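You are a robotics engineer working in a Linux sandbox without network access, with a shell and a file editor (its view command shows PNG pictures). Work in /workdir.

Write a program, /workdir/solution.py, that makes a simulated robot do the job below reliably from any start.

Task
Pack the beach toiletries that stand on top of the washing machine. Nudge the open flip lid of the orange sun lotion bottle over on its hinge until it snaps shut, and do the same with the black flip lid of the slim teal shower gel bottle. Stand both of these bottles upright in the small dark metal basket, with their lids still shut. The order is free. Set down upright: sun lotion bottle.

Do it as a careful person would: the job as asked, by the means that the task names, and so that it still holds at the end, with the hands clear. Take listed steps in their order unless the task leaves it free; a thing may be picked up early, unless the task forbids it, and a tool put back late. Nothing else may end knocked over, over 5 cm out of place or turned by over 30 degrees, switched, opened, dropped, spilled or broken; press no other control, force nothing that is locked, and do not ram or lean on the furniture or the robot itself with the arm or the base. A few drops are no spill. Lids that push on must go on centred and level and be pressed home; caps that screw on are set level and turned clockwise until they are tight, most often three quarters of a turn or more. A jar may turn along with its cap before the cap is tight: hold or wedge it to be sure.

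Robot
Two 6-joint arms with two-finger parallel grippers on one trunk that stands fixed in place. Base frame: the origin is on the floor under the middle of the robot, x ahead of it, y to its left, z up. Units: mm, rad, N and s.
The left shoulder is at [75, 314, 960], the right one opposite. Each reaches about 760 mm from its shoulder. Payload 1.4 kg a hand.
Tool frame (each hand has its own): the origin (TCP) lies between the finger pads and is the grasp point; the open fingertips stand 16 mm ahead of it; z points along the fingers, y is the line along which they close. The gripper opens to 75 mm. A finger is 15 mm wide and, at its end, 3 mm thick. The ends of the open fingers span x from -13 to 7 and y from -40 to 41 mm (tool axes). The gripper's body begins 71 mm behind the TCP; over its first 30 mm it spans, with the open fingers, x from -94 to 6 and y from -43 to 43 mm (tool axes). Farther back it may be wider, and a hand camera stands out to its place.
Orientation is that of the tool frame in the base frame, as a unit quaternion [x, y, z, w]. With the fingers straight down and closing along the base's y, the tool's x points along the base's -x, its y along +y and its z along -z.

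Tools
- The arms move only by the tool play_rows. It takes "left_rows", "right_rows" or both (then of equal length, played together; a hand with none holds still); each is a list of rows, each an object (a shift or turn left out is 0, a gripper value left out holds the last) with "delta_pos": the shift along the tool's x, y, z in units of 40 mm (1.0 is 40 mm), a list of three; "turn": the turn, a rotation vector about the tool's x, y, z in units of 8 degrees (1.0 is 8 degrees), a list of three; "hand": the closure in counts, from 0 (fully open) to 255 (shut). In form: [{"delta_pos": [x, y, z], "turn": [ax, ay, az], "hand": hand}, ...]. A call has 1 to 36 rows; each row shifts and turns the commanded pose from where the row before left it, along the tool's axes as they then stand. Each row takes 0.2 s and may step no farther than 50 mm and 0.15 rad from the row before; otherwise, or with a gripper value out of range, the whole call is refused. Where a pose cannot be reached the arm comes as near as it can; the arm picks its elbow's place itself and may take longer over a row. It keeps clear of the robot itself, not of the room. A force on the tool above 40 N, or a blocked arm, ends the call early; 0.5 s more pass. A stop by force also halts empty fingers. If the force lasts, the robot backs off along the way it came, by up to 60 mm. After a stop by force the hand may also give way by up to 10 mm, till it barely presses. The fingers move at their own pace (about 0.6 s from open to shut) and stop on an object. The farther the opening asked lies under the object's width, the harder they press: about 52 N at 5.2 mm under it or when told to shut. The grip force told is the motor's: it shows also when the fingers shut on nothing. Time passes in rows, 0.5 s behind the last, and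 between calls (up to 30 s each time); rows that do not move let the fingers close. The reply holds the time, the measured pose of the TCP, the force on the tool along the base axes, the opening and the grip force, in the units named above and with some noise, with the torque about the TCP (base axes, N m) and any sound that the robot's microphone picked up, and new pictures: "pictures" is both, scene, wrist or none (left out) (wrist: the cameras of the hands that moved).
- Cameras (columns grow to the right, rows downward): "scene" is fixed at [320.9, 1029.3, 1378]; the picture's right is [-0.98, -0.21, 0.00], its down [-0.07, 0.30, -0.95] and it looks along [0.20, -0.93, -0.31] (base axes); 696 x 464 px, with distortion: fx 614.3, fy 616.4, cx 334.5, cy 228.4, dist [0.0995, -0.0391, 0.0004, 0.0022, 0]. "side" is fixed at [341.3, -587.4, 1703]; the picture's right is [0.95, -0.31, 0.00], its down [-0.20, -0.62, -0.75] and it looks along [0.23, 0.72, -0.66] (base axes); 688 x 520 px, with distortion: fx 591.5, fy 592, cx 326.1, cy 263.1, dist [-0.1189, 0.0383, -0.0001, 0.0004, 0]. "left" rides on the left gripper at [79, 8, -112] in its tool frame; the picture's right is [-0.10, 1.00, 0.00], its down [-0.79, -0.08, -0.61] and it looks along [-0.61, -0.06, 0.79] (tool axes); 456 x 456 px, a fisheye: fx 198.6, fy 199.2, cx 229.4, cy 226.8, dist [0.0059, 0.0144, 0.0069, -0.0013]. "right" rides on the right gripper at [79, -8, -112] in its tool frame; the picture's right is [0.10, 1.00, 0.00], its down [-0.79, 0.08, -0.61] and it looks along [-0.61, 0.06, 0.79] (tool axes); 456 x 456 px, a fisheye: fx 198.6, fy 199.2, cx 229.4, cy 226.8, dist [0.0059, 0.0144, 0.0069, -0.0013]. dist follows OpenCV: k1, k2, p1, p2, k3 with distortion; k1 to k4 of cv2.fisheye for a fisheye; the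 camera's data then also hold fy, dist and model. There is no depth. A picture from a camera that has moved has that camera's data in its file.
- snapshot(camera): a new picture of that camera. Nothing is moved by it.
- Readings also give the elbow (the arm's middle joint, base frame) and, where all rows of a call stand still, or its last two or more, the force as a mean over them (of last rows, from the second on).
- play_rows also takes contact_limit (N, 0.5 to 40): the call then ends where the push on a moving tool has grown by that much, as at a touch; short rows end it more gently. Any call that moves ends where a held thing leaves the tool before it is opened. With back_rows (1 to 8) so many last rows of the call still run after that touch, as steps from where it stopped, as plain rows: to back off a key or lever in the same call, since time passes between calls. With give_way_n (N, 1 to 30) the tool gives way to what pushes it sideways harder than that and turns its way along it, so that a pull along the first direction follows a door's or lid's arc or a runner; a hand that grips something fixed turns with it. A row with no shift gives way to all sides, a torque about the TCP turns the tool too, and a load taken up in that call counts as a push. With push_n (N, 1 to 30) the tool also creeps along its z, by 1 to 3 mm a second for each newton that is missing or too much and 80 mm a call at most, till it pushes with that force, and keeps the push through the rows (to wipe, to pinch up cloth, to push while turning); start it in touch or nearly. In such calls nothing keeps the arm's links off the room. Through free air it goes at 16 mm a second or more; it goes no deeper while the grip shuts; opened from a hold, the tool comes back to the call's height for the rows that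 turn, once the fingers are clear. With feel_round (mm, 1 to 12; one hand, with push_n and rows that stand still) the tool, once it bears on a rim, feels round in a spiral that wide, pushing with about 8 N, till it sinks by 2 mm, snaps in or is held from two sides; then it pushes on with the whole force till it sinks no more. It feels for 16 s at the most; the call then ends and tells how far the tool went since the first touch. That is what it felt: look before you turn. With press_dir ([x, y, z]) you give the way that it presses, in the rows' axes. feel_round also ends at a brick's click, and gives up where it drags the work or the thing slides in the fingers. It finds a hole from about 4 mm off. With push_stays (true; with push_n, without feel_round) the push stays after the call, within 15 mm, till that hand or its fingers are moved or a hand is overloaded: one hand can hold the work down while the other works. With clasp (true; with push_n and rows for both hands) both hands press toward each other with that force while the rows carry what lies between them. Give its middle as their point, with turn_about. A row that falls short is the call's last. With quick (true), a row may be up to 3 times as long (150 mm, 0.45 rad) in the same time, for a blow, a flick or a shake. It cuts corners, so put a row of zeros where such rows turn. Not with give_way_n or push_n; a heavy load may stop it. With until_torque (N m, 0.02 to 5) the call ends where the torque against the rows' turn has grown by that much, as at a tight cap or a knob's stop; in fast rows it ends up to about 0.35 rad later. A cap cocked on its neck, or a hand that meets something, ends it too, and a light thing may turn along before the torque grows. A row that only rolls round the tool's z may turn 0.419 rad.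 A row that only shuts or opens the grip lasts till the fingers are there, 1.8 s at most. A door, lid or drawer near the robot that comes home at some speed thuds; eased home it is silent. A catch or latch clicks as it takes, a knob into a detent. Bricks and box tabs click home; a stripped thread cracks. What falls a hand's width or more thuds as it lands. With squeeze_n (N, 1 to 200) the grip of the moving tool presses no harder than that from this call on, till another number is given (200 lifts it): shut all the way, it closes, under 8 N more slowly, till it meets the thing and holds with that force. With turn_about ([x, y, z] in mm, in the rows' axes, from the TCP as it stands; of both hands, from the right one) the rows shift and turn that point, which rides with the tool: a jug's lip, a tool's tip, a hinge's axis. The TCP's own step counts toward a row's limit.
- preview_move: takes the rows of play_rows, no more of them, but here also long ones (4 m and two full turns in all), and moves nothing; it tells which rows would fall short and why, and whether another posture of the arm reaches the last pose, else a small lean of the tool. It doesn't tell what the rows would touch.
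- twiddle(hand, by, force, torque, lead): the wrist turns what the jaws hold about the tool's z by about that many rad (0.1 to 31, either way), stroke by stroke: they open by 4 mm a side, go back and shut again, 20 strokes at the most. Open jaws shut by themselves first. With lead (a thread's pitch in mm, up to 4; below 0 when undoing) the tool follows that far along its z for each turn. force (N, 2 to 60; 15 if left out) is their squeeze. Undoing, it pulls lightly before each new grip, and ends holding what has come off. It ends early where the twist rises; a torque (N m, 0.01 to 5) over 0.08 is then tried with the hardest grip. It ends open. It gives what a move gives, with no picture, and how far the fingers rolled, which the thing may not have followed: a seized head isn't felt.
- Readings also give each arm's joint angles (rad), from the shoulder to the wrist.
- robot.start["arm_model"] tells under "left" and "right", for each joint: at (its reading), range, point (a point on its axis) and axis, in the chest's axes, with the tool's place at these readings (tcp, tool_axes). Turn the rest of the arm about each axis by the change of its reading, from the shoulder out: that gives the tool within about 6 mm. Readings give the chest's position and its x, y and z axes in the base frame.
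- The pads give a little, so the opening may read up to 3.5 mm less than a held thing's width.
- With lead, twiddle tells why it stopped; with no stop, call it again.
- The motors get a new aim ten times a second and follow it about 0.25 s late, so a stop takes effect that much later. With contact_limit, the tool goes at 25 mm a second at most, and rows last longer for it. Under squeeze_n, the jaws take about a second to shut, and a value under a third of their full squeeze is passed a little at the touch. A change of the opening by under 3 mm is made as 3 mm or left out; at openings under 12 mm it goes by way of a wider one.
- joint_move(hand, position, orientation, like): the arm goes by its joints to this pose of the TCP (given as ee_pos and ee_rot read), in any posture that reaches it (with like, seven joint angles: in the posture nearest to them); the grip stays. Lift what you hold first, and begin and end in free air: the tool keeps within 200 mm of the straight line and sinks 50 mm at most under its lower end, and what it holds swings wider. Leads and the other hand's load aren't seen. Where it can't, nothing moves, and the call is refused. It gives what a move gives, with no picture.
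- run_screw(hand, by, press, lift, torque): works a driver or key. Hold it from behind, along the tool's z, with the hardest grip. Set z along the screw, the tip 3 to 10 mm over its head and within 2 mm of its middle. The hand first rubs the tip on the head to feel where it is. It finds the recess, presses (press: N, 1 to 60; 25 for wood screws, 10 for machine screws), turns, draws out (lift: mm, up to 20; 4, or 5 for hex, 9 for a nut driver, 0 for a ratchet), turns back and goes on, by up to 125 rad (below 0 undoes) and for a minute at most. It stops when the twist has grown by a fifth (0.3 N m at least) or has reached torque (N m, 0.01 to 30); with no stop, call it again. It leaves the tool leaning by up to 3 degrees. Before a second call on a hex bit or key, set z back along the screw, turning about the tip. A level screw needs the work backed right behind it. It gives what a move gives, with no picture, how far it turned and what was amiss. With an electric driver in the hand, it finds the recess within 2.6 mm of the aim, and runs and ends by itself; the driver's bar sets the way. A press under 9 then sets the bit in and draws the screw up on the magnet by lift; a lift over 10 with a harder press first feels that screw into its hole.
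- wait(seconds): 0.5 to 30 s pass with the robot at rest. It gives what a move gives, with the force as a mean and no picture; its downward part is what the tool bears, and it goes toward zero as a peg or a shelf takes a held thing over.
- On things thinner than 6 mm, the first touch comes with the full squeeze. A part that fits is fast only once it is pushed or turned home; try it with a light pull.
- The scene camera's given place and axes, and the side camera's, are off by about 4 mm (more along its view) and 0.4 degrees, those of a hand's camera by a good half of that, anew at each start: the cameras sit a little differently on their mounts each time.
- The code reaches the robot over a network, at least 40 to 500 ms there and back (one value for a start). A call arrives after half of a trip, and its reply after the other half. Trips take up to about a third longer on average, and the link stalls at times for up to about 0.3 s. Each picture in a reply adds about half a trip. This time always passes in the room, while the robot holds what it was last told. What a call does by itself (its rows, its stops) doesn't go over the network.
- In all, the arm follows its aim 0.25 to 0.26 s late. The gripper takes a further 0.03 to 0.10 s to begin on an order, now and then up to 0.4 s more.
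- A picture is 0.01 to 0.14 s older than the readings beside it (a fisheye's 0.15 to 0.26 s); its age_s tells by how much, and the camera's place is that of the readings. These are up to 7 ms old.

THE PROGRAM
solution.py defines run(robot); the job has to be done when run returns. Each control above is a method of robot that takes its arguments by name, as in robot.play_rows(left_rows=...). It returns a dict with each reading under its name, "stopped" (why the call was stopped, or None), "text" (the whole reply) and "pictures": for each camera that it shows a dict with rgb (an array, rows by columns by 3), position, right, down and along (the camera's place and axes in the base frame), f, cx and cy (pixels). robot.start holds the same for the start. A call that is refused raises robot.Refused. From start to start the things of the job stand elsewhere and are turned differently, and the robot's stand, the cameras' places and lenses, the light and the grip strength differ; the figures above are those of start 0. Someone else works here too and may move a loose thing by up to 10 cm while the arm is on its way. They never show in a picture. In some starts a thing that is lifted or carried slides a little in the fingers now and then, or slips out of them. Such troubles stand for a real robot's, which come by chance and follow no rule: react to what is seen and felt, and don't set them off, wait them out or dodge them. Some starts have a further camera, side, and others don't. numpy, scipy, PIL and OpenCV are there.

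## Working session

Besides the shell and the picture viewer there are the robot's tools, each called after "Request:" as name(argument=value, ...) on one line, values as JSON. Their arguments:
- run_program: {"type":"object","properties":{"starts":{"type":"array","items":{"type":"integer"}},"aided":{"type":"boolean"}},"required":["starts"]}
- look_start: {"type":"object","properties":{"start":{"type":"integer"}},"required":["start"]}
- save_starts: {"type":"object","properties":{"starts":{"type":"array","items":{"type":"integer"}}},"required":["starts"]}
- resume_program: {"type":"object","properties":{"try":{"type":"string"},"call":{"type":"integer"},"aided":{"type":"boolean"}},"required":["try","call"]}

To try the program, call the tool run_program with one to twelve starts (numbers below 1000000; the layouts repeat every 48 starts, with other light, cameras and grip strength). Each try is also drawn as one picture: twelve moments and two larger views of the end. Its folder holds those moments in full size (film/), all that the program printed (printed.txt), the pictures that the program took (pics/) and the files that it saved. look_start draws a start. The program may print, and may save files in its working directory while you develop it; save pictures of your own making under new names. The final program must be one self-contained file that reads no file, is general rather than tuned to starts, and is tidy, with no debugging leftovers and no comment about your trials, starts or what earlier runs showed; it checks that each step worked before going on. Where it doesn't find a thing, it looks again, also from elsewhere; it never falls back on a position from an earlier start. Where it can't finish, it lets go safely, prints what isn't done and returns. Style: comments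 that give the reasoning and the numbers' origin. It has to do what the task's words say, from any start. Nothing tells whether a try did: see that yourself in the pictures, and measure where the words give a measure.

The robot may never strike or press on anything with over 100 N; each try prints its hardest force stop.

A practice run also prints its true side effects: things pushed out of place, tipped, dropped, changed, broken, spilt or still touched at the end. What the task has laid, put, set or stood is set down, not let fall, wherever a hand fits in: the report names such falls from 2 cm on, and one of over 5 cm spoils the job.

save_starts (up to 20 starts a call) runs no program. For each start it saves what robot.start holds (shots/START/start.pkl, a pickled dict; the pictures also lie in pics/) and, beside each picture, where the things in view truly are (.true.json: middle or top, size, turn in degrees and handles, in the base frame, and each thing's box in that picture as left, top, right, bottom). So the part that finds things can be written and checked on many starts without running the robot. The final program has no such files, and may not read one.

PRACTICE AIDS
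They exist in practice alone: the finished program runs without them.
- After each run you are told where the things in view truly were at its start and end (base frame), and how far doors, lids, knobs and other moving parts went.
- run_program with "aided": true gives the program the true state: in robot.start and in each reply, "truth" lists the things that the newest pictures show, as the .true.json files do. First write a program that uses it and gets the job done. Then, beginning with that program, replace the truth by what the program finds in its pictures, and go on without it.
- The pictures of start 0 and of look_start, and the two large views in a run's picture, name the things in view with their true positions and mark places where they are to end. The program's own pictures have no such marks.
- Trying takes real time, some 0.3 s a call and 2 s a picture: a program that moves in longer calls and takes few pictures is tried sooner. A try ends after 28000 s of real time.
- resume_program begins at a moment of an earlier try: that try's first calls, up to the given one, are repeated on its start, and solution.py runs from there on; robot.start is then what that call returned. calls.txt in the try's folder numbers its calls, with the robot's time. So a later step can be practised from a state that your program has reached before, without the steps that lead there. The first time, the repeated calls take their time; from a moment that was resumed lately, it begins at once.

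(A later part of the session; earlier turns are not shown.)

```bash
cd /workdir; cat src/c_things.py
```

```text
# ------------------------------------------------------------------ the things

AREA = np.stack(np.meshgrid(np.arange(380.0, 960, 5), np.arange(-520.0, 560, 5), indexing="ij"), -1)
TURNS = [np.eye(4), pose(spin(180), [0, 0, 0])]   # an outline alone does not tell these apart


def on_worktop(xy, height=0.0):
    return np.concatenate([xy, np.full(xy.shape[:-1] + (1,), WORKTOP + height)], -1)


def strong(fall, least):
    """Edges that are at least a third as strong as the outline's good ones."""
    return fall > max(least, np.percentile(fall, 75) / 3)


class Bottle:
    """A coloured body with a cap. Own axes: origin under its foot, x along its width."""

    def __init__(self, name, sections, cap, colour, contrast):
        """sections and cap: (half width, half depth, height), measured off pictures.

        colour: hue, its tolerance and the least saturation. contrast: RGB weights, 0 on any grey.
        """
        self.name, self.colour, self.contrast = name, colour, np.float32(contrast)
        self.sections = np.array([*sections, cap], float)
        self.low, self.shoulder, self.height = sections[0][2], sections[-1][2], cap[2]
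        self.body = np.vstack([oval(*section) for section in sections])
        self.cap = np.vstack([oval(cap[0], cap[1], z) for z in (self.shoulder, self.height)])
        self.skin = np.vstack([self.ring(z, 12) for z in np.linspace(0, self.height, 12)])
        self.T = None

    def ring(self, z, n):
        a, b, heights = self.sections.T
        return oval(np.interp(z, heights, a), np.interp(z, heights, b), z, n=n)

    def outline(self, view, T):
        """The border of the coloured body: against the room, and against the cap."""
        body, cap = place(T, self.body), place(T, self.cap)
        (a, a_normals), (b, b_normals) = view.outline(body), view.outline(cap)
        bare, seam = view.depth_in(a, cap) < -0.7, view.depth_in(b, body) > 1
        return np.vstack([a[bare], b[seam]]), np.vstack([a_normals[bare], -b_normals[seam]])

    def edges(self, view, T, reach):
        points, normals = self.outline(view, T)
        offset, fall = seek_edges(view, view.colour @ self.contrast, points, normals, reach)
        return points, normals, offset, strong(fall, 8)

    def likeness(self, view, feet):
        """For each place, up to 1: the colour is there where the body would be, and not around it."""
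        tint, across = view.tint(*self.colour), unit(np.cross(feet - view.pos, UP))

        def mean(spots):
            return np.mean([sample(tint, view.project(feet + UP * z + across * y)) for y, z in spots], 0)

        heights, beside = np.linspace(self.low + 6, self.shoulder - 10, 7), self.sections[:, 0].max() + 12
        inside = [(y, z) for y in (-10, 10) for z in heights]
        around = [(y, z) for y in (-beside, beside) for z in heights[[1, 5]]]
        return np.clip(mean(inside) - mean(around + [(0, self.low - 30), (0, self.shoulder + 30)]), 0, 1)

    def guess(self, views):
        """The likeliest place on the worktop, and how many views' worth of colour speak for it."""
        feet = on_worktop(AREA)
        score = sum(self.likeness(view, feet) for view in views)
        return feet[np.unravel_index(score.argmax(), score.shape)], score.max()


class Toiletry(Bottle):
    """A bottle with a flip lid, which is hinged on the +y side of the cap's top rim."""

    HINGE, LID = 13.0, 8.0   # the hinge's distance from the axis, and the lid's thickness

    def __init__(self, *shape, band=None):
        """band: the heights between which a black label runs round the body."""
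        super().__init__(*shape)
        self.band = band
        rings = np.array([self.ring(z, 16) for z in np.linspace(3, self.shoulder - 3, 28)])
        areas = np.cross((np.roll(rings, -1, 1) - np.roll(rings, 1, 1)) / 2, np.gradient(rings, axis=0))
        coloured = (rings[..., 2] < band[0]) | (rings[..., 2] > band[1]) if band else rings[..., 2] > 0
        self.patches, self.areas = rings[coloured], areas[coloured]
        a, b, _ = self.sections[-1]
        self.shut_lid = np.vstack([oval(a - inset, b - inset, self.height + z)
                                   for inset, z in ((0, 0.5), (0, self.LID - 2), (2, self.LID))])
        self.hinge = np.array([0, self.HINGE, self.height])
        self.skin = np.vstack([self.skin, self.shut_lid[-48::6]])
        self.hull = np.vstack([oval(34, 18.5, z, n=12) for z in (0, self.height + self.LID)])
        self.shut = self.packed = self.fetched = False
        self.presses = 0

    def outline(self, view, T):
        """With the band's upper edge, which tells the height of a bottle whose sides are straight."""
        points, normals = super().outline(view, T)
        if self.band is None:
            return points, normals
        ring = self.ring(self.band[1], 48)
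        edge, along = place(T, ring), (np.roll(ring, -1, 0) - ring) @ T[:3, :3].T
        facing = np.sum(unit(np.cross(along, T[:3, 2])) * unit(view.pos - edge), 1) > 0.4
        downward = unit(view.project(edge + 0.1 * along) - view.project(edge)) @ [[0, 1], [-1, 0]]
        return np.vstack([points, edge[facing]]), np.vstack([normals, downward[facing]])

    def cover(self, view, poses):
        """For each pose, the solid angle over which the body lies on its colour, less that on other colours.

        Print and highlights are filled in. What is very dark may be the body in shadow, and counts neither way.
        """
        size = 1 + 2 * int(4 * view.f[0] / np.linalg.norm(poses[0, :3, 3] - view.pos) + 0.5)
        tint = cv2.morphologyEx(view.tint(*self.colour), cv2.MORPH_CLOSE, np.ones((size, size), np.uint8))
        evidence = tint - view.free * (1 - tint) * np.clip(view.hsv[..., 2] / 0.1 - 1, 0, 1)
        turns = np.swapaxes(poses[:, :3, :3], 1, 2)
        points = self.patches @ turns + poses[:, None, :3, 3]
        rays = view.pos - points
        seen = np.maximum(np.sum(self.areas @ turns * rays, -1), 0) / np.linalg.norm(rays, axis=-1) ** 3
        return np.sum(seen * sample(evidence, view.project(points)), 1)

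    def likeliest(self, views, poses):
        """For each pose, its cover as a share of the best one's, averaged over the views."""
        covers = np.array([self.cover(view, poses) for view in views])
        return np.mean(covers / np.maximum(covers.max(1, keepdims=True), 0.003), 0)

    def find_held(self, views, tool, hold, opening):
        """Like fit, between the fingers, also where it has slid down or swung. The first view is that hand's."""
        T = tool @ hold
        if opening < 38:   # no wider than the bottles are deep: the fingers lie on the flat sides
            T = T @ pose(spin(90 - (heading(T[:3, 0]) - heading(tool[:3, 2]) + 90) % 180), [0, 0, 0])
        swings = rot(np.radians(box([0], range(-18, 19, 6), range(-15, 16, 5))))
        slides = box(range(-8, 49, 8), [0], range(-16, 25, 8)) @ rot([0, np.radians(-20), 0]).T
        guesses = tool @ pose(swings[:, None], slides).reshape(-1, 4, 4) @ np.linalg.inv(tool) @ T
        guesses = [T, *guesses[np.argsort(-self.likeliest(views, guesses))[[0, 2, 5, 9]]]]
        fits = [fit(self, guess, views, [5, 5, 5, 3, 3, 6], [0.1, 8]) for guess in guesses]
        scores = self.likeliest(views, np.array([T for T, _, _ in fits])) + [shares.mean() for _, _, shares in fits]
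        scores[0] += 0.05   # in doubt, it has stayed as it was
        return fits[scores.argmax()]

    def lid(self, angle):
        return (self.shut_lid - self.hinge) @ rot([-np.radians(angle), 0, 0]).T + self.hinge

    def find(self, views, play):
        """Like fit, from the likeliest place. The open lid shows the hinge's side; a folded one's is remembered."""
        foot, _ = self.guess(views)
        T, own, shares = max((fit(self, pose(spin(yaw), foot), views, [15, 15, 3, 0.3, 0.3, 40], play)
                              for yaw in (0, 45, 90, 135)), key=lambda result: result[2].sum())
        known = self.T[:3, 0] if self.presses and self.T is not None else np.zeros(3)
        turn = max(TURNS, key=lambda turn: self.openness(views, own @ turn) + 0.12 * known @ (T @ turn)[:3, 0])
        return T @ turn, own @ turn, shares

    def openness(self, views, poses):
        """How well the views show the lid standing up, at the 80 degrees at which its hinge holds it."""
        return np.mean([self.lid_match(view, T, 80) for view, T in zip(views, poses)])

    def lid_match(self, view, T, angle):
        """The share of the lid's outline, at this angle, along which the picture has an edge."""
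        points, normals = view.outline(place(T, self.lid(angle)))
        offset, fall = seek_edges(view, view.colour, points, normals, 2)
        hidden = np.maximum(view.depth_in(points, place(T, self.cap)), view.depth_in(points, place(T, self.body)))
        use = view.shows(points) & (hidden < -1)
        return np.sum(use * np.clip(fall / 25, 0, 1) * np.exp(-offset ** 2)) / max(use.sum(), 0.3 * len(use))


def toiletries():
    lotion = Toiletry("sun lotion bottle",
                      [(23, 10.5, 0), (26.7, 14.6, 4), (29.2, 16.1, 15), (31.7, 17.2, 35), (32.8, 17.8, 55),
                       (32.3, 17.6, 75), (30.8, 16.9, 95), (27.2, 14.9, 115), (23.7, 12.9, 135.4)],
                      (23.6, 13, 151.6), (21, 19, 0.55), (1, 0, -1))
    gel = Toiletry("shower gel bottle",
                   [(28.8, 15.6, 0), (31.5, 17.2, 4), (32.7, 17.7, 12), (32.7, 17.7, 133), (30.4, 16.6, 143.5),
                    (26.3, 14.6, 150.5), (19.8, 13.4, 154.5), (16.2, 12.6, 155.9)],
                   (16.2, 12.6, 171.8), (178, 22, 0.35), (-1, 0.7, 0.3), band=(31.5, 48.8))
    return [lotion, gel]


def detergents():
    """The two tall bottles at the back, which are only kept clear of. Their colour begins above the label."""
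    shape = [(39, 39, 128), (39, 39, 143), (17, 17, 183)], (19, 19, 203)
    return [Bottle("blue bottle", *shape, (210, 18, 0.35), (-1, 0, 1)),
            Bottle("pink bottle", *shape, (335, 26, 0.1), (0.6, -1, 0.4))]


class Basket:
    """The tray. Own axes: origin under its middle, y along its length, handle on the -y side."""

    name = "basket"
    HALF = np.array([80.0, 100.0])
    WALL, FLOOR, RIM = 3.0, 4.0, 35.0
    HANDLE_Y, HANDLE_TOP = -25.0, 103.0

    def __init__(self):
        t = np.linspace(0, np.pi / 2, 5)
        arc = np.stack([np.cos(t), np.sin(t)], -1)
        # The outline that pictures show: the corners and the upper and lower edges are rounded.
        self.tray = np.array([[sx * x, sy * y, z] for inset, z in ((1, 2), (0.5, self.RIM - 2))
                              for x, y in self.HALF - inset - 7 + 7 * arc for sx in (-1, 1) for sy in (-1, 1)])
        # The wire's middle line: a leg, a bend of 40 mm radius and a straight top, mirrored.
        half = np.vstack([[[79, 42], [79, 51]], [39, 60] + 40 * arc, [[28, 100], [17, 100], [6, 100]]])
        arch = np.vstack([half, half[::-1] * [-1, 1]])
        self.handle = np.insert(arch, 1, self.HANDLE_Y, axis=1)
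        rim = box((-1, 1), (-1, 1), [1])[[0, 1, 3, 2, 0]] * [*(self.HALF - self.WALL), self.RIM]
        self.skin = np.vstack([self.handle, *(np.linspace(a, b, 16) for a, b in zip(rim, rim[1:]))])
        self.T = None

    def edges(self, view, T, reach):
        points, normals = view.outline(place(T, self.tray))
        offset, fall = seek_edges(view, -view.grey, points, normals, reach)
        return points, normals, offset, strong(fall, 15)

    def holds(self, point):
        return bool((np.abs(place(np.linalg.inv(self.T), point)[:2]) < self.HALF).all())

    def guesses(self, views):
        """Poses at which a dark rectangle with a light surround lies on the worktop, best first."""
        dark, seen = 0, 1e-3
        for view in views:
            uv = view.project(on_worktop(AREA, self.RIM / 2))
            grey, free = sample(view.grey, uv), sample(view.free, uv) > 0.9
            if free.any():
                dark = dark + free * np.clip(1.5 - 2.2 * grey / np.percentile(grey[free], 80), 0, 1)
                seen = seen + free
        grid = np.stack(np.mgrid[-36:37, -36:37], -1) * 5.0
        found = []
        for yaw in range(0, 180, 10):
            beyond = (np.abs(grid @ spin(yaw)[:2, :2]) - self.HALF).max(-1)
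            inside, around = beyond < 0, (beyond > 10) & (beyond < 45)
            score = cv2.filter2D(np.float32(dark / seen), -1, inside / inside.sum() - around / around.sum())
            best = np.unravel_index(score.argmax(), score.shape)
            found.append((score[best], pose(spin(yaw), on_worktop(AREA[best]))))
        return [T for _, T in sorted(found, key=lambda item: -item[0])]

    def find(self, views, play):
        """Like fit, from the best guesses. The hand cameras show on which side the handle is."""
        guesses = self.guesses(views)
        guesses = guesses[:3] + [guesses[0] @ pose(spin(90), [0, 0, 0])]
        T, own, shares = max((fit(self, G, views, [15, 15, 3, 0.3, 0.3, 20], play) for G in guesses),
                             key=lambda result: result[2].sum())
        turn = max(TURNS, key=lambda turn: sum(self.handle_match(view, P @ turn)
                                               for view, P in zip(views, own) if view.fisheye))
        return T @ turn, own @ turn, shares

    def handle_match(self, view, T):
        """How clearly a thin line, darker or lighter than both its sides, runs along the handle."""
        points = place(T, self.handle)
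        uv = view.project(points)
        normals = unit(np.gradient(uv, axis=0)) @ [[0, -1], [1, 0]]
        gap = 1.5 + 4 * view.f[0] / np.linalg.norm(points - view.pos, axis=1)
        light = np.log(view.grey + 20)
        best = 0
        for shift in (-1.5, -0.75, 0, 0.75, 1.5):
            a, b, c = (sample(light, uv + normals * (shift + k * gap)[:, None]) for k in (-1, 0, 1))
            best = np.maximum(best, np.maximum(np.minimum(a, c) - b, b - np.maximum(a, c)))
        return np.mean(np.clip(best / 0.2, 0, 1) * view.shows(points))
```

```bash
cd /workdir; cat src/d_arm.py
```

```text
# ------------------------------------------------------------------ the arms

class Arm:
    """One arm. Goals are true tool axes with TCP positions as the motors read them.

    The readings are some degrees and millimetres off. Each look measures the turn (`twist`), and
    things are measured from this hand's camera, so that the shift drops out.
    """

    JOINTS = [0, 1, 3, 4, 5, 6]   # the third of the seven readings is a fixed dummy
    STIFFNESS = np.array([80e3, 80e3, 80e3, 10e3, 10e3, 10e3])   # N mm per rad that a joint trails its aim
    STRAIGHT = 0.38               # the least bend of the elbow that the robot accepts, with a little to spare

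    def __init__(self, robot, name):
        self.robot, self.name, self.side = robot, name, 1 if name == "left" else -1
        model, chest = robot.start["arm_model"][name], np.array(robot.start["chest position"])
        self.zero, self.limits, self.axes, self.pivots = (
            np.array(model[key], float)[self.JOINTS] for key in ("at", "range", "axis", "point"))
        self.axes, self.pivots = unit(self.axes), self.pivots + chest
        self.limits[2, 0] = self.STRAIGHT
        u, _, vt = np.linalg.svd(np.array(model["tool_axes"]).T)
        self.zero_tool = pose(u @ vt, model["tcp"] + chest)
        self.twist, self.heard = np.eye(3), ""
        self.note(robot.start)
        self.command = self.read.copy()

    def note(self, reply):
        def get(key):
            return np.array(reply[f"{self.name}_{key}"], float)

        self.read = pose(Rotation.from_quat(get("ee_rot")).as_matrix(), get("ee_pos"))
        self.joints, self.opening = get("joint angles")[self.JOINTS], float(get("gripper_width"))
        self.heard += str(reply.get("heard", ""))

    @property
    def tool(self):
        return pose(self.read[:3, :3] @ self.twist, self.read[:3, 3])

    def as_read(self, goal):
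        return pose(goal[..., :3, :3] @ self.twist.T, goal[..., :3, 3])

    def radial(self, point):
        """The heading from the shoulder to a point."""
        return heading(point - self.pivots[0])

    def forward(self, joints):
        """Tool poses and Jacobians for rows of joint angles; a radian counts like 200 mm."""
        R, p, axes, pivots = np.tile(np.eye(3), (len(joints), 1, 1)), 0, [], []
        for axis, pivot, turn in zip(self.axes, self.pivots, (joints - self.zero).T):
            axes.append(R @ axis)
            pivots.append(R @ pivot + p)
            R = R @ rot(turn[:, None] * axis)
            p = pivots[-1] - R @ pivot
        T, axes = pose(R, p) @ self.zero_tool, np.array(axes)
        return T, np.dstack([np.cross(axes, T[:, :3, 3] - pivots), 200 * axes]).transpose(1, 2, 0)

    @staticmethod
    def miss(wanted, T):
        return np.hstack([wanted[:, :3, 3] - T[:, :3, 3],
                          200 * rotvec(wanted[:, :3, :3] @ np.swapaxes(T[:, :3, :3], 1, 2))])

    def solve(self, commands):
        """Joint angles (elbow up) for a stack of poses, and whether each is reached."""
        joints = np.tile([0, 0.6, 1.4, -0.5, np.pi / 2, 0], (len(commands), 1))
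        for _ in range(20):
            T, J = self.forward(joints)
            miss, Jt = self.miss(commands, T), np.swapaxes(J, 1, 2)
            step = np.linalg.solve(Jt @ J + 9 * np.eye(6), Jt @ miss[..., None])[..., 0]
            step /= np.maximum(1, np.abs(step).max(1, keepdims=True) / 0.5)
            joints = np.clip(joints + step, self.limits[:, 0] + 0.02, self.limits[:, 1] - 0.02)
        return joints, np.linalg.norm(miss, axis=1) < 0.5

    def ease(self, goals):
        """For each goal up to 1: the room left for corrections, in reach and at the joints' stops."""
        joints, reached = self.solve(self.as_read(goals))
        room = np.minimum(joints - self.limits[:, 0], self.limits[:, 1] - joints)
        return np.where(reached, np.minimum((room / [0.2, 0.2, 0.45, 0.2, 0.2, 0.2]).min(1), 1), -1)

    def levers(self, joints, point):
        """The torque in each joint for a newton straight down at a point of the tool."""
        T, J = self.forward(joints)
        arm = T[:, :3, :3] @ point
        return -(J[:, 2] + (J[:, 3] * arm[:, 1:2] - J[:, 4] * arm[:, :1]) / 200)

    def play(self, rows, **options):
        for first in range(0, len(rows), 36):
            reply = self.robot.play_rows(**{f"{self.name}_rows": rows[first:first + 36]}, **options)
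            self.note(reply)
            if reply["stopped"] or any("out of reach" in key for key in reply):
                self.command = self.read.copy()
                raise Setback(f"the {self.name} arm fell short: {reply['stopped'] or 'out of reach'}")

    def follow(self, commands, **options):
        """One row for each commanded pose.

        Rows are relative, and the robot shortens those that are out of reach; the commanded pose
        would then be unknown, so such rows are never sent.
        """
        if not self.solve(commands)[1].all():
            raise Setback(f"the {self.name} arm cannot reach that far")
        rows = []
        for command in commands:
            step, self.command = np.linalg.inv(self.command) @ command, command
            rows.append({"delta_pos": (step[:3, 3] / 40).tolist(),
                         "turn": (np.degrees(rotvec(step[:3, :3])) / 8).tolist()})
        self.play(rows, **options)

    def drive(self, commands, pace):
        """Takes the commanded pose through these, pace mm a row."""
        self.follow(line([self.command, *commands], pace))

    def move(self, *goals, pace=25):
        self.drive([self.as_read(goal) for goal in goals], pace)

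    def nudge(self, *goals, gain=1.0, pace=6):
        """Like move, but keeps the command as far ahead of the tool as it is now, against friction and sag."""
        lead = np.linalg.inv(self.read) @ self.command
        self.drive([between(self.read, self.as_read(goal), gain) @ lead for goal in goals], pace)

    def settle(self, goal, within=1.5):
        for _ in range(6):
            if distance(goal, self.tool) < 3 * within and np.linalg.norm((goal - self.tool)[:3, 3]) < within:
                break
            self.nudge(goal, gain=0.75)

    def grip(self, opening, **options):
        self.play([{"hand": int(round(255 * (1 - opening / 75)))}], **options)

    def look(self):
        """A picture from this hand's camera with its true pose. The pause outlasts the picture's age."""
        self.note(self.robot.wait(seconds=0.5))
        view = View(self.robot.snapshot(camera=self.name)["pictures"][self.name])
        mount = np.linalg.inv(self.read) @ pose(view.R, view.pos)
        for part in hand_parts(self.opening)[:4]:
            view.hide(place(self.read, part))
        view.R = true_axes(view, [view.R, self.tool[:3, :3] @ mount[:3, :3]])
        self.twist = self.read[:3, :3].T @ view.R @ mount[:3, :3].T
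        view.pos = place(self.tool, mount[:3, 3])
        return view
```

```bash
cd /workdir; cat src/e_task.py
```

```text
# ------------------------------------------------------------------ the job

# Where the hands look from: x, y (to the hand's own side), z, yaw (inward) and pitch.
LOOKOUTS = [(400, 260, 1135, 20, 35), (430, 160, 1190, 5, 48), (420, 400, 1150, 38, 38)]
ROOMY = 20.0   # mm of clearance that count as plenty: about twice the error of a survey
CARRY = 52.0   # a carried bottle's foot clears the basket's rim by 17 mm, and stays under 50 mm over its floor
GRIP = 123.0   # just under both bottles' shoulders; the fingers then pass over the basket's handle


def back(goals, by):
    """Tool poses drawn back along their fingers."""
    return shifted(goals, -by * goals[..., :3, 2])


def worth(margin):
    """What a margin adds to a plan's merit: the last bit of room matters little, the first much."""
    return -2 * (1 - margin) ** 2


def upright(T):
    return pose(spin(heading(T[:3, 0])), T[:3, 3])


class Job:
    def __init__(self, robot):
        self.robot = robot
        self.arms = [Arm(robot, "left"), Arm(robot, "right")]
        self.bottles, self.basket, self.neighbours = toiletries(), Basket(), detergents()
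        self.tried = []       # the steps begun so far

    # -------------------------------------------------------------- looking

    def go_to_lookout(self, x, y, z, yaw, pitch):
        for arm in self.arms:
            self.travel(arm, pose(aim(-yaw * arm.side, pitch), [x, y * arm.side, z]))

    def survey(self):
        """Finds everything from both hands and the fixed cameras, from other places if need be."""
        missing = [self.basket, *self.bottles]
        for lookout in LOOKOUTS:
            self.go_to_lookout(*lookout)
            views = [arm.look() for arm in self.arms]
            views += [View(self.robot.snapshot(camera=name)["pictures"][name])
                      for name in ("scene", "side") if name in self.robot.start["pictures"]]
            play = [8 if view.fisheye else 4 for view in views]
            for bottle in self.neighbours:
                foot, score = bottle.guess(views)
                if score > 0.6:
                    bottle.T = fit(bottle, pose(np.eye(3), foot), views, [25, 25, 3, 0.3, 0.3, 0.3], play)[0]
            missing = [thing for thing in missing if not self.find(thing, views, play)]
            if not missing:
                break
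        self.go_to_lookout(*LOOKOUTS[0])
        if self.basket in missing:
            raise Setback("the basket is not in sight")
        for bottle in self.bottles:
            if bottle in missing:
                bottle.T = None
            bottle.packed = bottle.T is not None and self.basket.holds(bottle.T[:3, 3])

    def find(self, thing, views, play):
        T, own, shares = thing.find(views, play)
        self.log("basket" if thing is self.basket else "survey", thing, T, shares, views, own)
        if shares[:2].max() < 0.4:
            return False
        thing.T = upright(T)
        # An open lid matches along over half of its outline, the background of a shut one along a quarter.
        if thing in self.bottles and thing.openness(views, own) > 0.45:
            thing.shut = False
        return True

    def observe(self, arm, thing, doubt):
        """Measures a standing thing anew from the hand that is to work there."""
        view = arm.look()
        T, _, shares = fit(thing, thing.T, [view], [doubt, doubt, doubt, 0.3, 0.3, 3], 0.1)
        self.log("observe" if thing is not self.basket else "basket", thing, T, shares, [view], [T])
        if shares[0] < 0.25 or np.linalg.norm((T - thing.T)[:2, 3]) > 12 + doubt:
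            raise Setback(f"the {thing.name} is not where it was")
        thing.T = upright(T)

    # -------------------------------------------------------------- planning

    def obstacles(self, but=None):
        """Points on all that is known. A clear jug, which has no colour to go by, stands right of the pink bottle."""
        things = [t for t in (self.basket, *self.bottles, *self.neighbours) if t is not but and t.T is not None]
        points = [np.zeros((1, 3))] + [place(thing.T, thing.skin) for thing in things]
        if self.neighbours[1].T is not None:
            points.append(self.neighbours[1].T[:3, 3] + box([5], range(-260, -109, 25), range(30, 151, 30)))
        return np.vstack(points)

    def margins(self, arm, goals, parts, but=None):
        """For each row of poses up to 1: the least room to spare, in reach and clearance."""
        flat = goals.reshape(-1, 4, 4)
        margins = np.minimum(arm.ease(flat), gaps(flat, parts, self.obstacles(but)) / ROOMY)
        return margins.reshape(goals.shape[:-2]).min(-1)

    def headings(self, arm, point, step):
        """Up to 60 degrees off straight; right of the basket never from the right, where the laundry stands."""
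        beside_laundry = point[1] < self.basket.T[1, 3] - 80
        return arm.radial(point) + np.arange(-60, 11 if beside_laundry else 61, step)

    @staticmethod
    def route(arm, start, goal, parts, points, detours, front=0):
        """The way to a goal, straight or by one more pose, that keeps best clear; and its least clearance."""
        def rate(routes):
            ways = [line([start, *route], 18) for route in routes]
            every, ends = np.vstack(ways), np.cumsum([len(way) for way in ways])[:-1]
            room = np.where(arm.ease(every) < 0.1, -100, gaps(every, parts, points))
            return [((np.maximum(0, 1.3 * ROOMY - part) ** 2).sum() + 3 * len(part), part.min(), route)
                    for part, route in zip(np.split(room, ends), routes)]

        rated = rate([[goal]])
        if rated[0][1] < 1.3 * ROOMY:
            vias = [shifted(via, by) for via in between(start, goal, [0, 0.5, 1]) for by in detours]
            vias += [pose(turned[:3, :3], [a[0, 3], b[1, 3], goal[2, 3]])
                     for a, b in ((start, goal), (goal, start)) for turned in (start, goal)]
            rated += rate([[via, goal] for via in vias if via[0, 3] >= front])
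        return min(rated, key=lambda item: item[0])[1:]

    def travel(self, arm, goal):
        if distance(arm.tool, goal) > 30:
            detours = box((0, -50, -110), (0, -70, 70), (0, 70, 130))
            room, route = self.route(arm, arm.tool, goal, hand_parts(arm.opening), self.obstacles(), detours)
            self.log("travel", room, len(route))
            arm.move(*route)

    # -------------------------------------------------------------- shutting a lid

    @staticmethod
    def over_lid(bottle, yaw, pad, y, z, slope):
        """The tool's pose with the pad at (0, y, z) from the cap's top, sloping up toward the lid's lip."""
        R = rot(-bottle.T[:3, 0] * np.radians(slope)) @ aim(yaw, 3)
        return pose(R, place(bottle.T, [0, y, bottle.height + z]) - R @ pad)

    @staticmethod
    def standoff(arm, bottle, yaw):
        """Well short of the bottle, with all of it in view. A pitched hand turns less far aside."""
        yaw = 0.6 * yaw + 0.4 * arm.radial(bottle.T[:3, 3])
        return pose(aim(yaw, 20), bottle.T[:3, 3] + spin(yaw) @ [-110, 0, bottle.height + 50])

    def plan_press(self, arm, bottle):
        """Margin, lever, heading and spot under the fingers that give the weak wrist a short lever."""
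        options = []
        for pad, cost in ((np.array([7.0, 0, -28]), 0), (np.array([7.0, 0, -14]), 0.25)):
            yaws = self.headings(arm, bottle.T[:3, 3], 5)
            goals = np.array([[self.standoff(arm, bottle, yaw)]
                              + [self.over_lid(bottle, yaw, pad, *spot)
                                 for spot in ((18, 55, 6), (18, 35, 6), (-12, 8, -3))] for yaw in yaws])
            margins = self.margins(arm, goals, hand_parts(0), bottle)
            levers = np.abs(arm.levers(arm.solve(arm.as_read(goals[:, -1]))[0], pad)[:, 3:]).max(1)
            options += [(2 * worth(margin) - lever / 200 - cost, margin, lever, yaw, pad)
                        for margin, lever, yaw in zip(margins, levers, yaws)]
        return max(options, key=lambda option: option[0])[1:]

    def shut_lid(self, arm, bottle):
        """Folds the lid down with the flat underside of the shut fingers, then presses it home."""
        margin, lever, yaw, pad = self.plan_press(arm, bottle)
        self.log("press plan", margin, lever, yaw - arm.radial(bottle.T[:3, 3]), pad[2])
        if not bottle.packed and not bottle.fetched and (margin < 0.4 or (bottle.presses and lever > 135)):
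            Transfer(self, arm, bottle, self.nearer).run()
            bottle.fetched = True
            return
        if margin < 0.15:
            raise Setback(f"there is no room to press the lid of the {bottle.name}")
        arm.grip(0)
        self.travel(arm, self.standoff(arm, bottle, yaw))
        self.observe(arm, bottle, 12)
        hover = self.over_lid(bottle, yaw, pad, 18, 55, 6)
        arm.move(hover, pace=15)
        arm.settle(hover, 3)
        self.observe(arm, bottle, 8)
        arm.settle(self.over_lid(bottle, yaw, pad, 18, 40, 6))
        arm.heard = ""
        bottle.presses += 1
        try:
            # Down and toward the lip at 45 degrees, which turns the lid without pushing the bottle over.
            for share in np.linspace(0, 1, 8)[1:]:
                arm.nudge(self.over_lid(bottle, yaw, pad, 18 - 30 * share, 40 - 29 * share, 6 - 9 * share))
            self.press(arm, pad)
        finally:
            bottle.shut = "click" in arm.heard
            arm.nudge(shifted(arm.tool, 45 * UP), pace=9)
            arm.move(self.standoff(arm, bottle, yaw), pace=15)
        if not bottle.shut:
            raise Setback(f"the lid of the {bottle.name} did not click")

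    def press(self, arm, pad):
        """Presses straight down, harder and harder, until the lid clicks.

        The joints are springs, so a force is a lead of each joint's aim. A wrist lead over 0.25 rad
        that lasts counts as a blocked arm; the firmer presses are therefore short ones, up to 0.52 rad.
        """
        touch, unloaded = arm.read.copy(), arm.command.copy()
        aims = arm.solve(unloaded[None])[0]
        try:
            for force in (2, 2, 2, 1, 6, 11, 16, 21, 26, 32, 40):
                miss = arm.miss(touch[None], arm.read[None])[0]
                self.log("press", force, miss, aims[0] - arm.joints)
                if "click" in arm.heard:
                    break
                if np.linalg.norm(miss[:3]) > 14:
                    raise Setback("the fingers slid off the lid")
                miss[2] = 0
                aims = aims + 0.4 * np.linalg.solve(arm.forward(arm.joints[None])[1][0], miss)
                lead = force * arm.levers(arm.joints[None], pad) / arm.STIFFNESS
                if force <= 2:
                    aims = aims + lead
                    arm.drive(arm.forward(aims)[0], 10)
                else:
                    lead *= min(1, (0.52 - np.abs(aims - arm.joints).max()) / np.abs(lead).max())
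                    arm.follow(arm.forward(aims + np.c_[[0.5, 1, 1, 1, 1, 0.5, 0, 0]] * lead)[0], quick=True)
        except Setback:
            if "click" not in arm.heard:   # the jolt of the snap may itself stop the arm
                raise
        finally:
            arm.drive([unloaded], 12)

    # -------------------------------------------------------------- moving a bottle

    def in_basket(self, arm, bottle):
        """Spots on the basket's floor and their merits: each bottle keeps to the side it comes from."""
        basket = self.basket
        spots = place(basket.T, box(np.arange(-50, 51, 10), np.arange(-72, 73, 6), [basket.FLOOR]))
        others = [other.T[1, 3] for other in self.bottles if other.packed and other is not bottle]
        aside = arm.side * (spots[:, 1] - (others[0] if others else basket.T[1, 3]))
        return spots, np.minimum(aside, 55) / 90 + np.minimum(aside - 25, 0) / 20

    def nearer(self, arm, bottle):
        """Spots on the worktop and their merits, the nearer the better.

        The worktop is known to be there as far forward as anything stands on it.
        """
        front = min(place(self.basket.T, self.basket.tray)[:, 0].min() + 70, *(b.T[0, 3] for b in self.bottles))
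        x, y, z = bottle.T[:3, 3]
        spots = box(np.arange(front, x + 1, 15), y - arm.side * np.arange(0, 61, 15), [z])
        spots = spots[(np.abs(place(np.linalg.inv(self.basket.T), spots)[:, :2]) > self.basket.HALF + 45).any(1)]
        return spots, -np.linalg.norm(spots - arm.pivots[1], axis=1) / 100

    def plan_place(self, arm, bottle, hold, opening, where):
        """The best margin and standing pose for a bottle that is held at pose `hold`."""
        spots, merits = where(arm, bottle)
        if not len(spots):
            return -1, None
        yaws = self.headings(arm, spots.mean(0), 10)
        turns = np.array([spin(yaw - heading(hold[2, :2])) for yaw in yaws])
        stands = pose(turns[:, None], spots).reshape(-1, 4, 4)
        merits = (merits - np.abs(yaws - arm.radial(spots.mean(0)))[:, None] / 400).ravel()
        room = np.minimum(gaps(stands, [bottle.hull], self.obstacles(bottle)) / (0.8 * ROOMY), 1.5)
        short_list = np.argsort(-merits - worth(np.minimum(room, 1)))[:900]
        stands, merits, room = stands[short_list], merits[short_list], room[short_list]
        goals = stands @ np.linalg.inv(hold)
        ways = np.stack([goals, back(goals, 35), back(goals, 70), shifted(goals, CARRY * UP)], 1)
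        margins = np.minimum(self.margins(arm, ways, hand_parts(opening), bottle), room)
        best = np.argmax(worth(margins) + 0.1 * room + merits)
        return margins[best], stands[best]

    @staticmethod
    def grasp_pose(bottle, yaw, pitch):
        """The bottle's axis lies 6 mm behind the TCP, so that the fingertips reach round an oval."""
        return pose(aim(yaw, pitch), bottle.T[:3, 3] + spin(yaw) @ [6, 0, GRIP])

    def plan_grasp(self, arm, bottle, where):
        """Margin, heading and pitch that take a bottle most nearly by its flat sides, and where it then goes."""
        options = []
        yaws = self.headings(arm, bottle.T[:3, 3], 5)
        askew = np.abs((yaws - heading(bottle.T[:3, 0]) + 90) % 180 - 90)
        for pitch, cost in ((20, 0), (8, 0.1)):
            goals = np.array([self.grasp_pose(bottle, yaw, pitch) for yaw in yaws])
            ways = np.stack([goals, back(goals, 60), back(goals, 120), shifted(goals, CARRY * UP)], 1)
            margins = self.margins(arm, ways, hand_parts(75), bottle)
            best = np.argmax(worth(margins) - askew / 150)
            hold = np.linalg.inv(goals[best]) @ bottle.T
            later, stand = self.plan_place(arm, bottle, hold, 60, where)
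            margin = min(margins[best], later)
            options.append((worth(margin) - askew[best] / 150 - cost, margin, yaws[best], pitch, askew[best], stand))
        return max(options, key=lambda option: option[0])[1:]

    def inspect_basket(self, arm):
        """The readings' errors change with posture, so the hand measures the basket from close by."""
        middle = self.basket.T[:3, 3]
        yaw = arm.radial(middle)
        goals = np.array([pose(aim(yaw, pitch), middle + spin(yaw) @ [-short, 0, height])
                          for short in (130, 160, 190, 220) for height, pitch in ((215, 35), (195, 25))])
        margins = self.margins(arm, goals[:, None], hand_parts(arm.opening))
        self.travel(arm, goals[np.argmax(np.minimum(margins, 0.6))])
        before = self.basket.T
        self.observe(arm, self.basket, 14)
        for bottle in self.bottles:
            if bottle.packed:
                bottle.T = shifted(bottle.T, (self.basket.T - before)[:3, 3])

    # -------------------------------------------------------------- the whole

    def next_step(self):
        """Lids first, while the bottles stand free; then the side with the narrow compartment is filled first."""
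        pairs = [(arm, bottle) for arm, bottle in zip(self.arms, self.bottles) if bottle.T is not None]
        steps = [(self.shut_lid, *pair) for pair in pairs if not pair[1].shut and pair[1].presses < 5]
        steps += [(self.pack, *pair) for pair in pairs[::-1 if self.basket.T[1, 1] > 0 else 1] if not pair[1].packed]
        steps = [step for step in steps if self.tried.count(step) < 9]
        return min(steps, key=lambda step: self.tried.count(step) // 5, default=None)

    def pack(self, arm, bottle):
        Transfer(self, arm, bottle, self.in_basket).run()

    def work(self):
        for arm in self.arms:
            x, y, _ = arm.read[:3, 3]
            arm.move(pose(arm.tool[:3, :3], [min(x, 330), y / 2 + 150 * arm.side, 980]))
        for _ in range(40):
            try:
                self.survey()
                step = self.next_step()
                if step is None:
                    break
                self.tried.append(step)
                step[0](*step[1:])
            except Setback as setback:
                self.log("setback plan", str(setback))
                print(f"Setback: {setback}.")

    def report(self):
        undone = [f"the lid of the {bottle.name} is not known to be shut" for bottle in self.bottles if not bottle.shut]
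        undone += [f"the {bottle.name} does not stand in the basket" for bottle in self.bottles if not bottle.packed]
        print("Not done: " + "; ".join(undone) + "." if undone else "Done: both bottles stand shut in the basket.")
```

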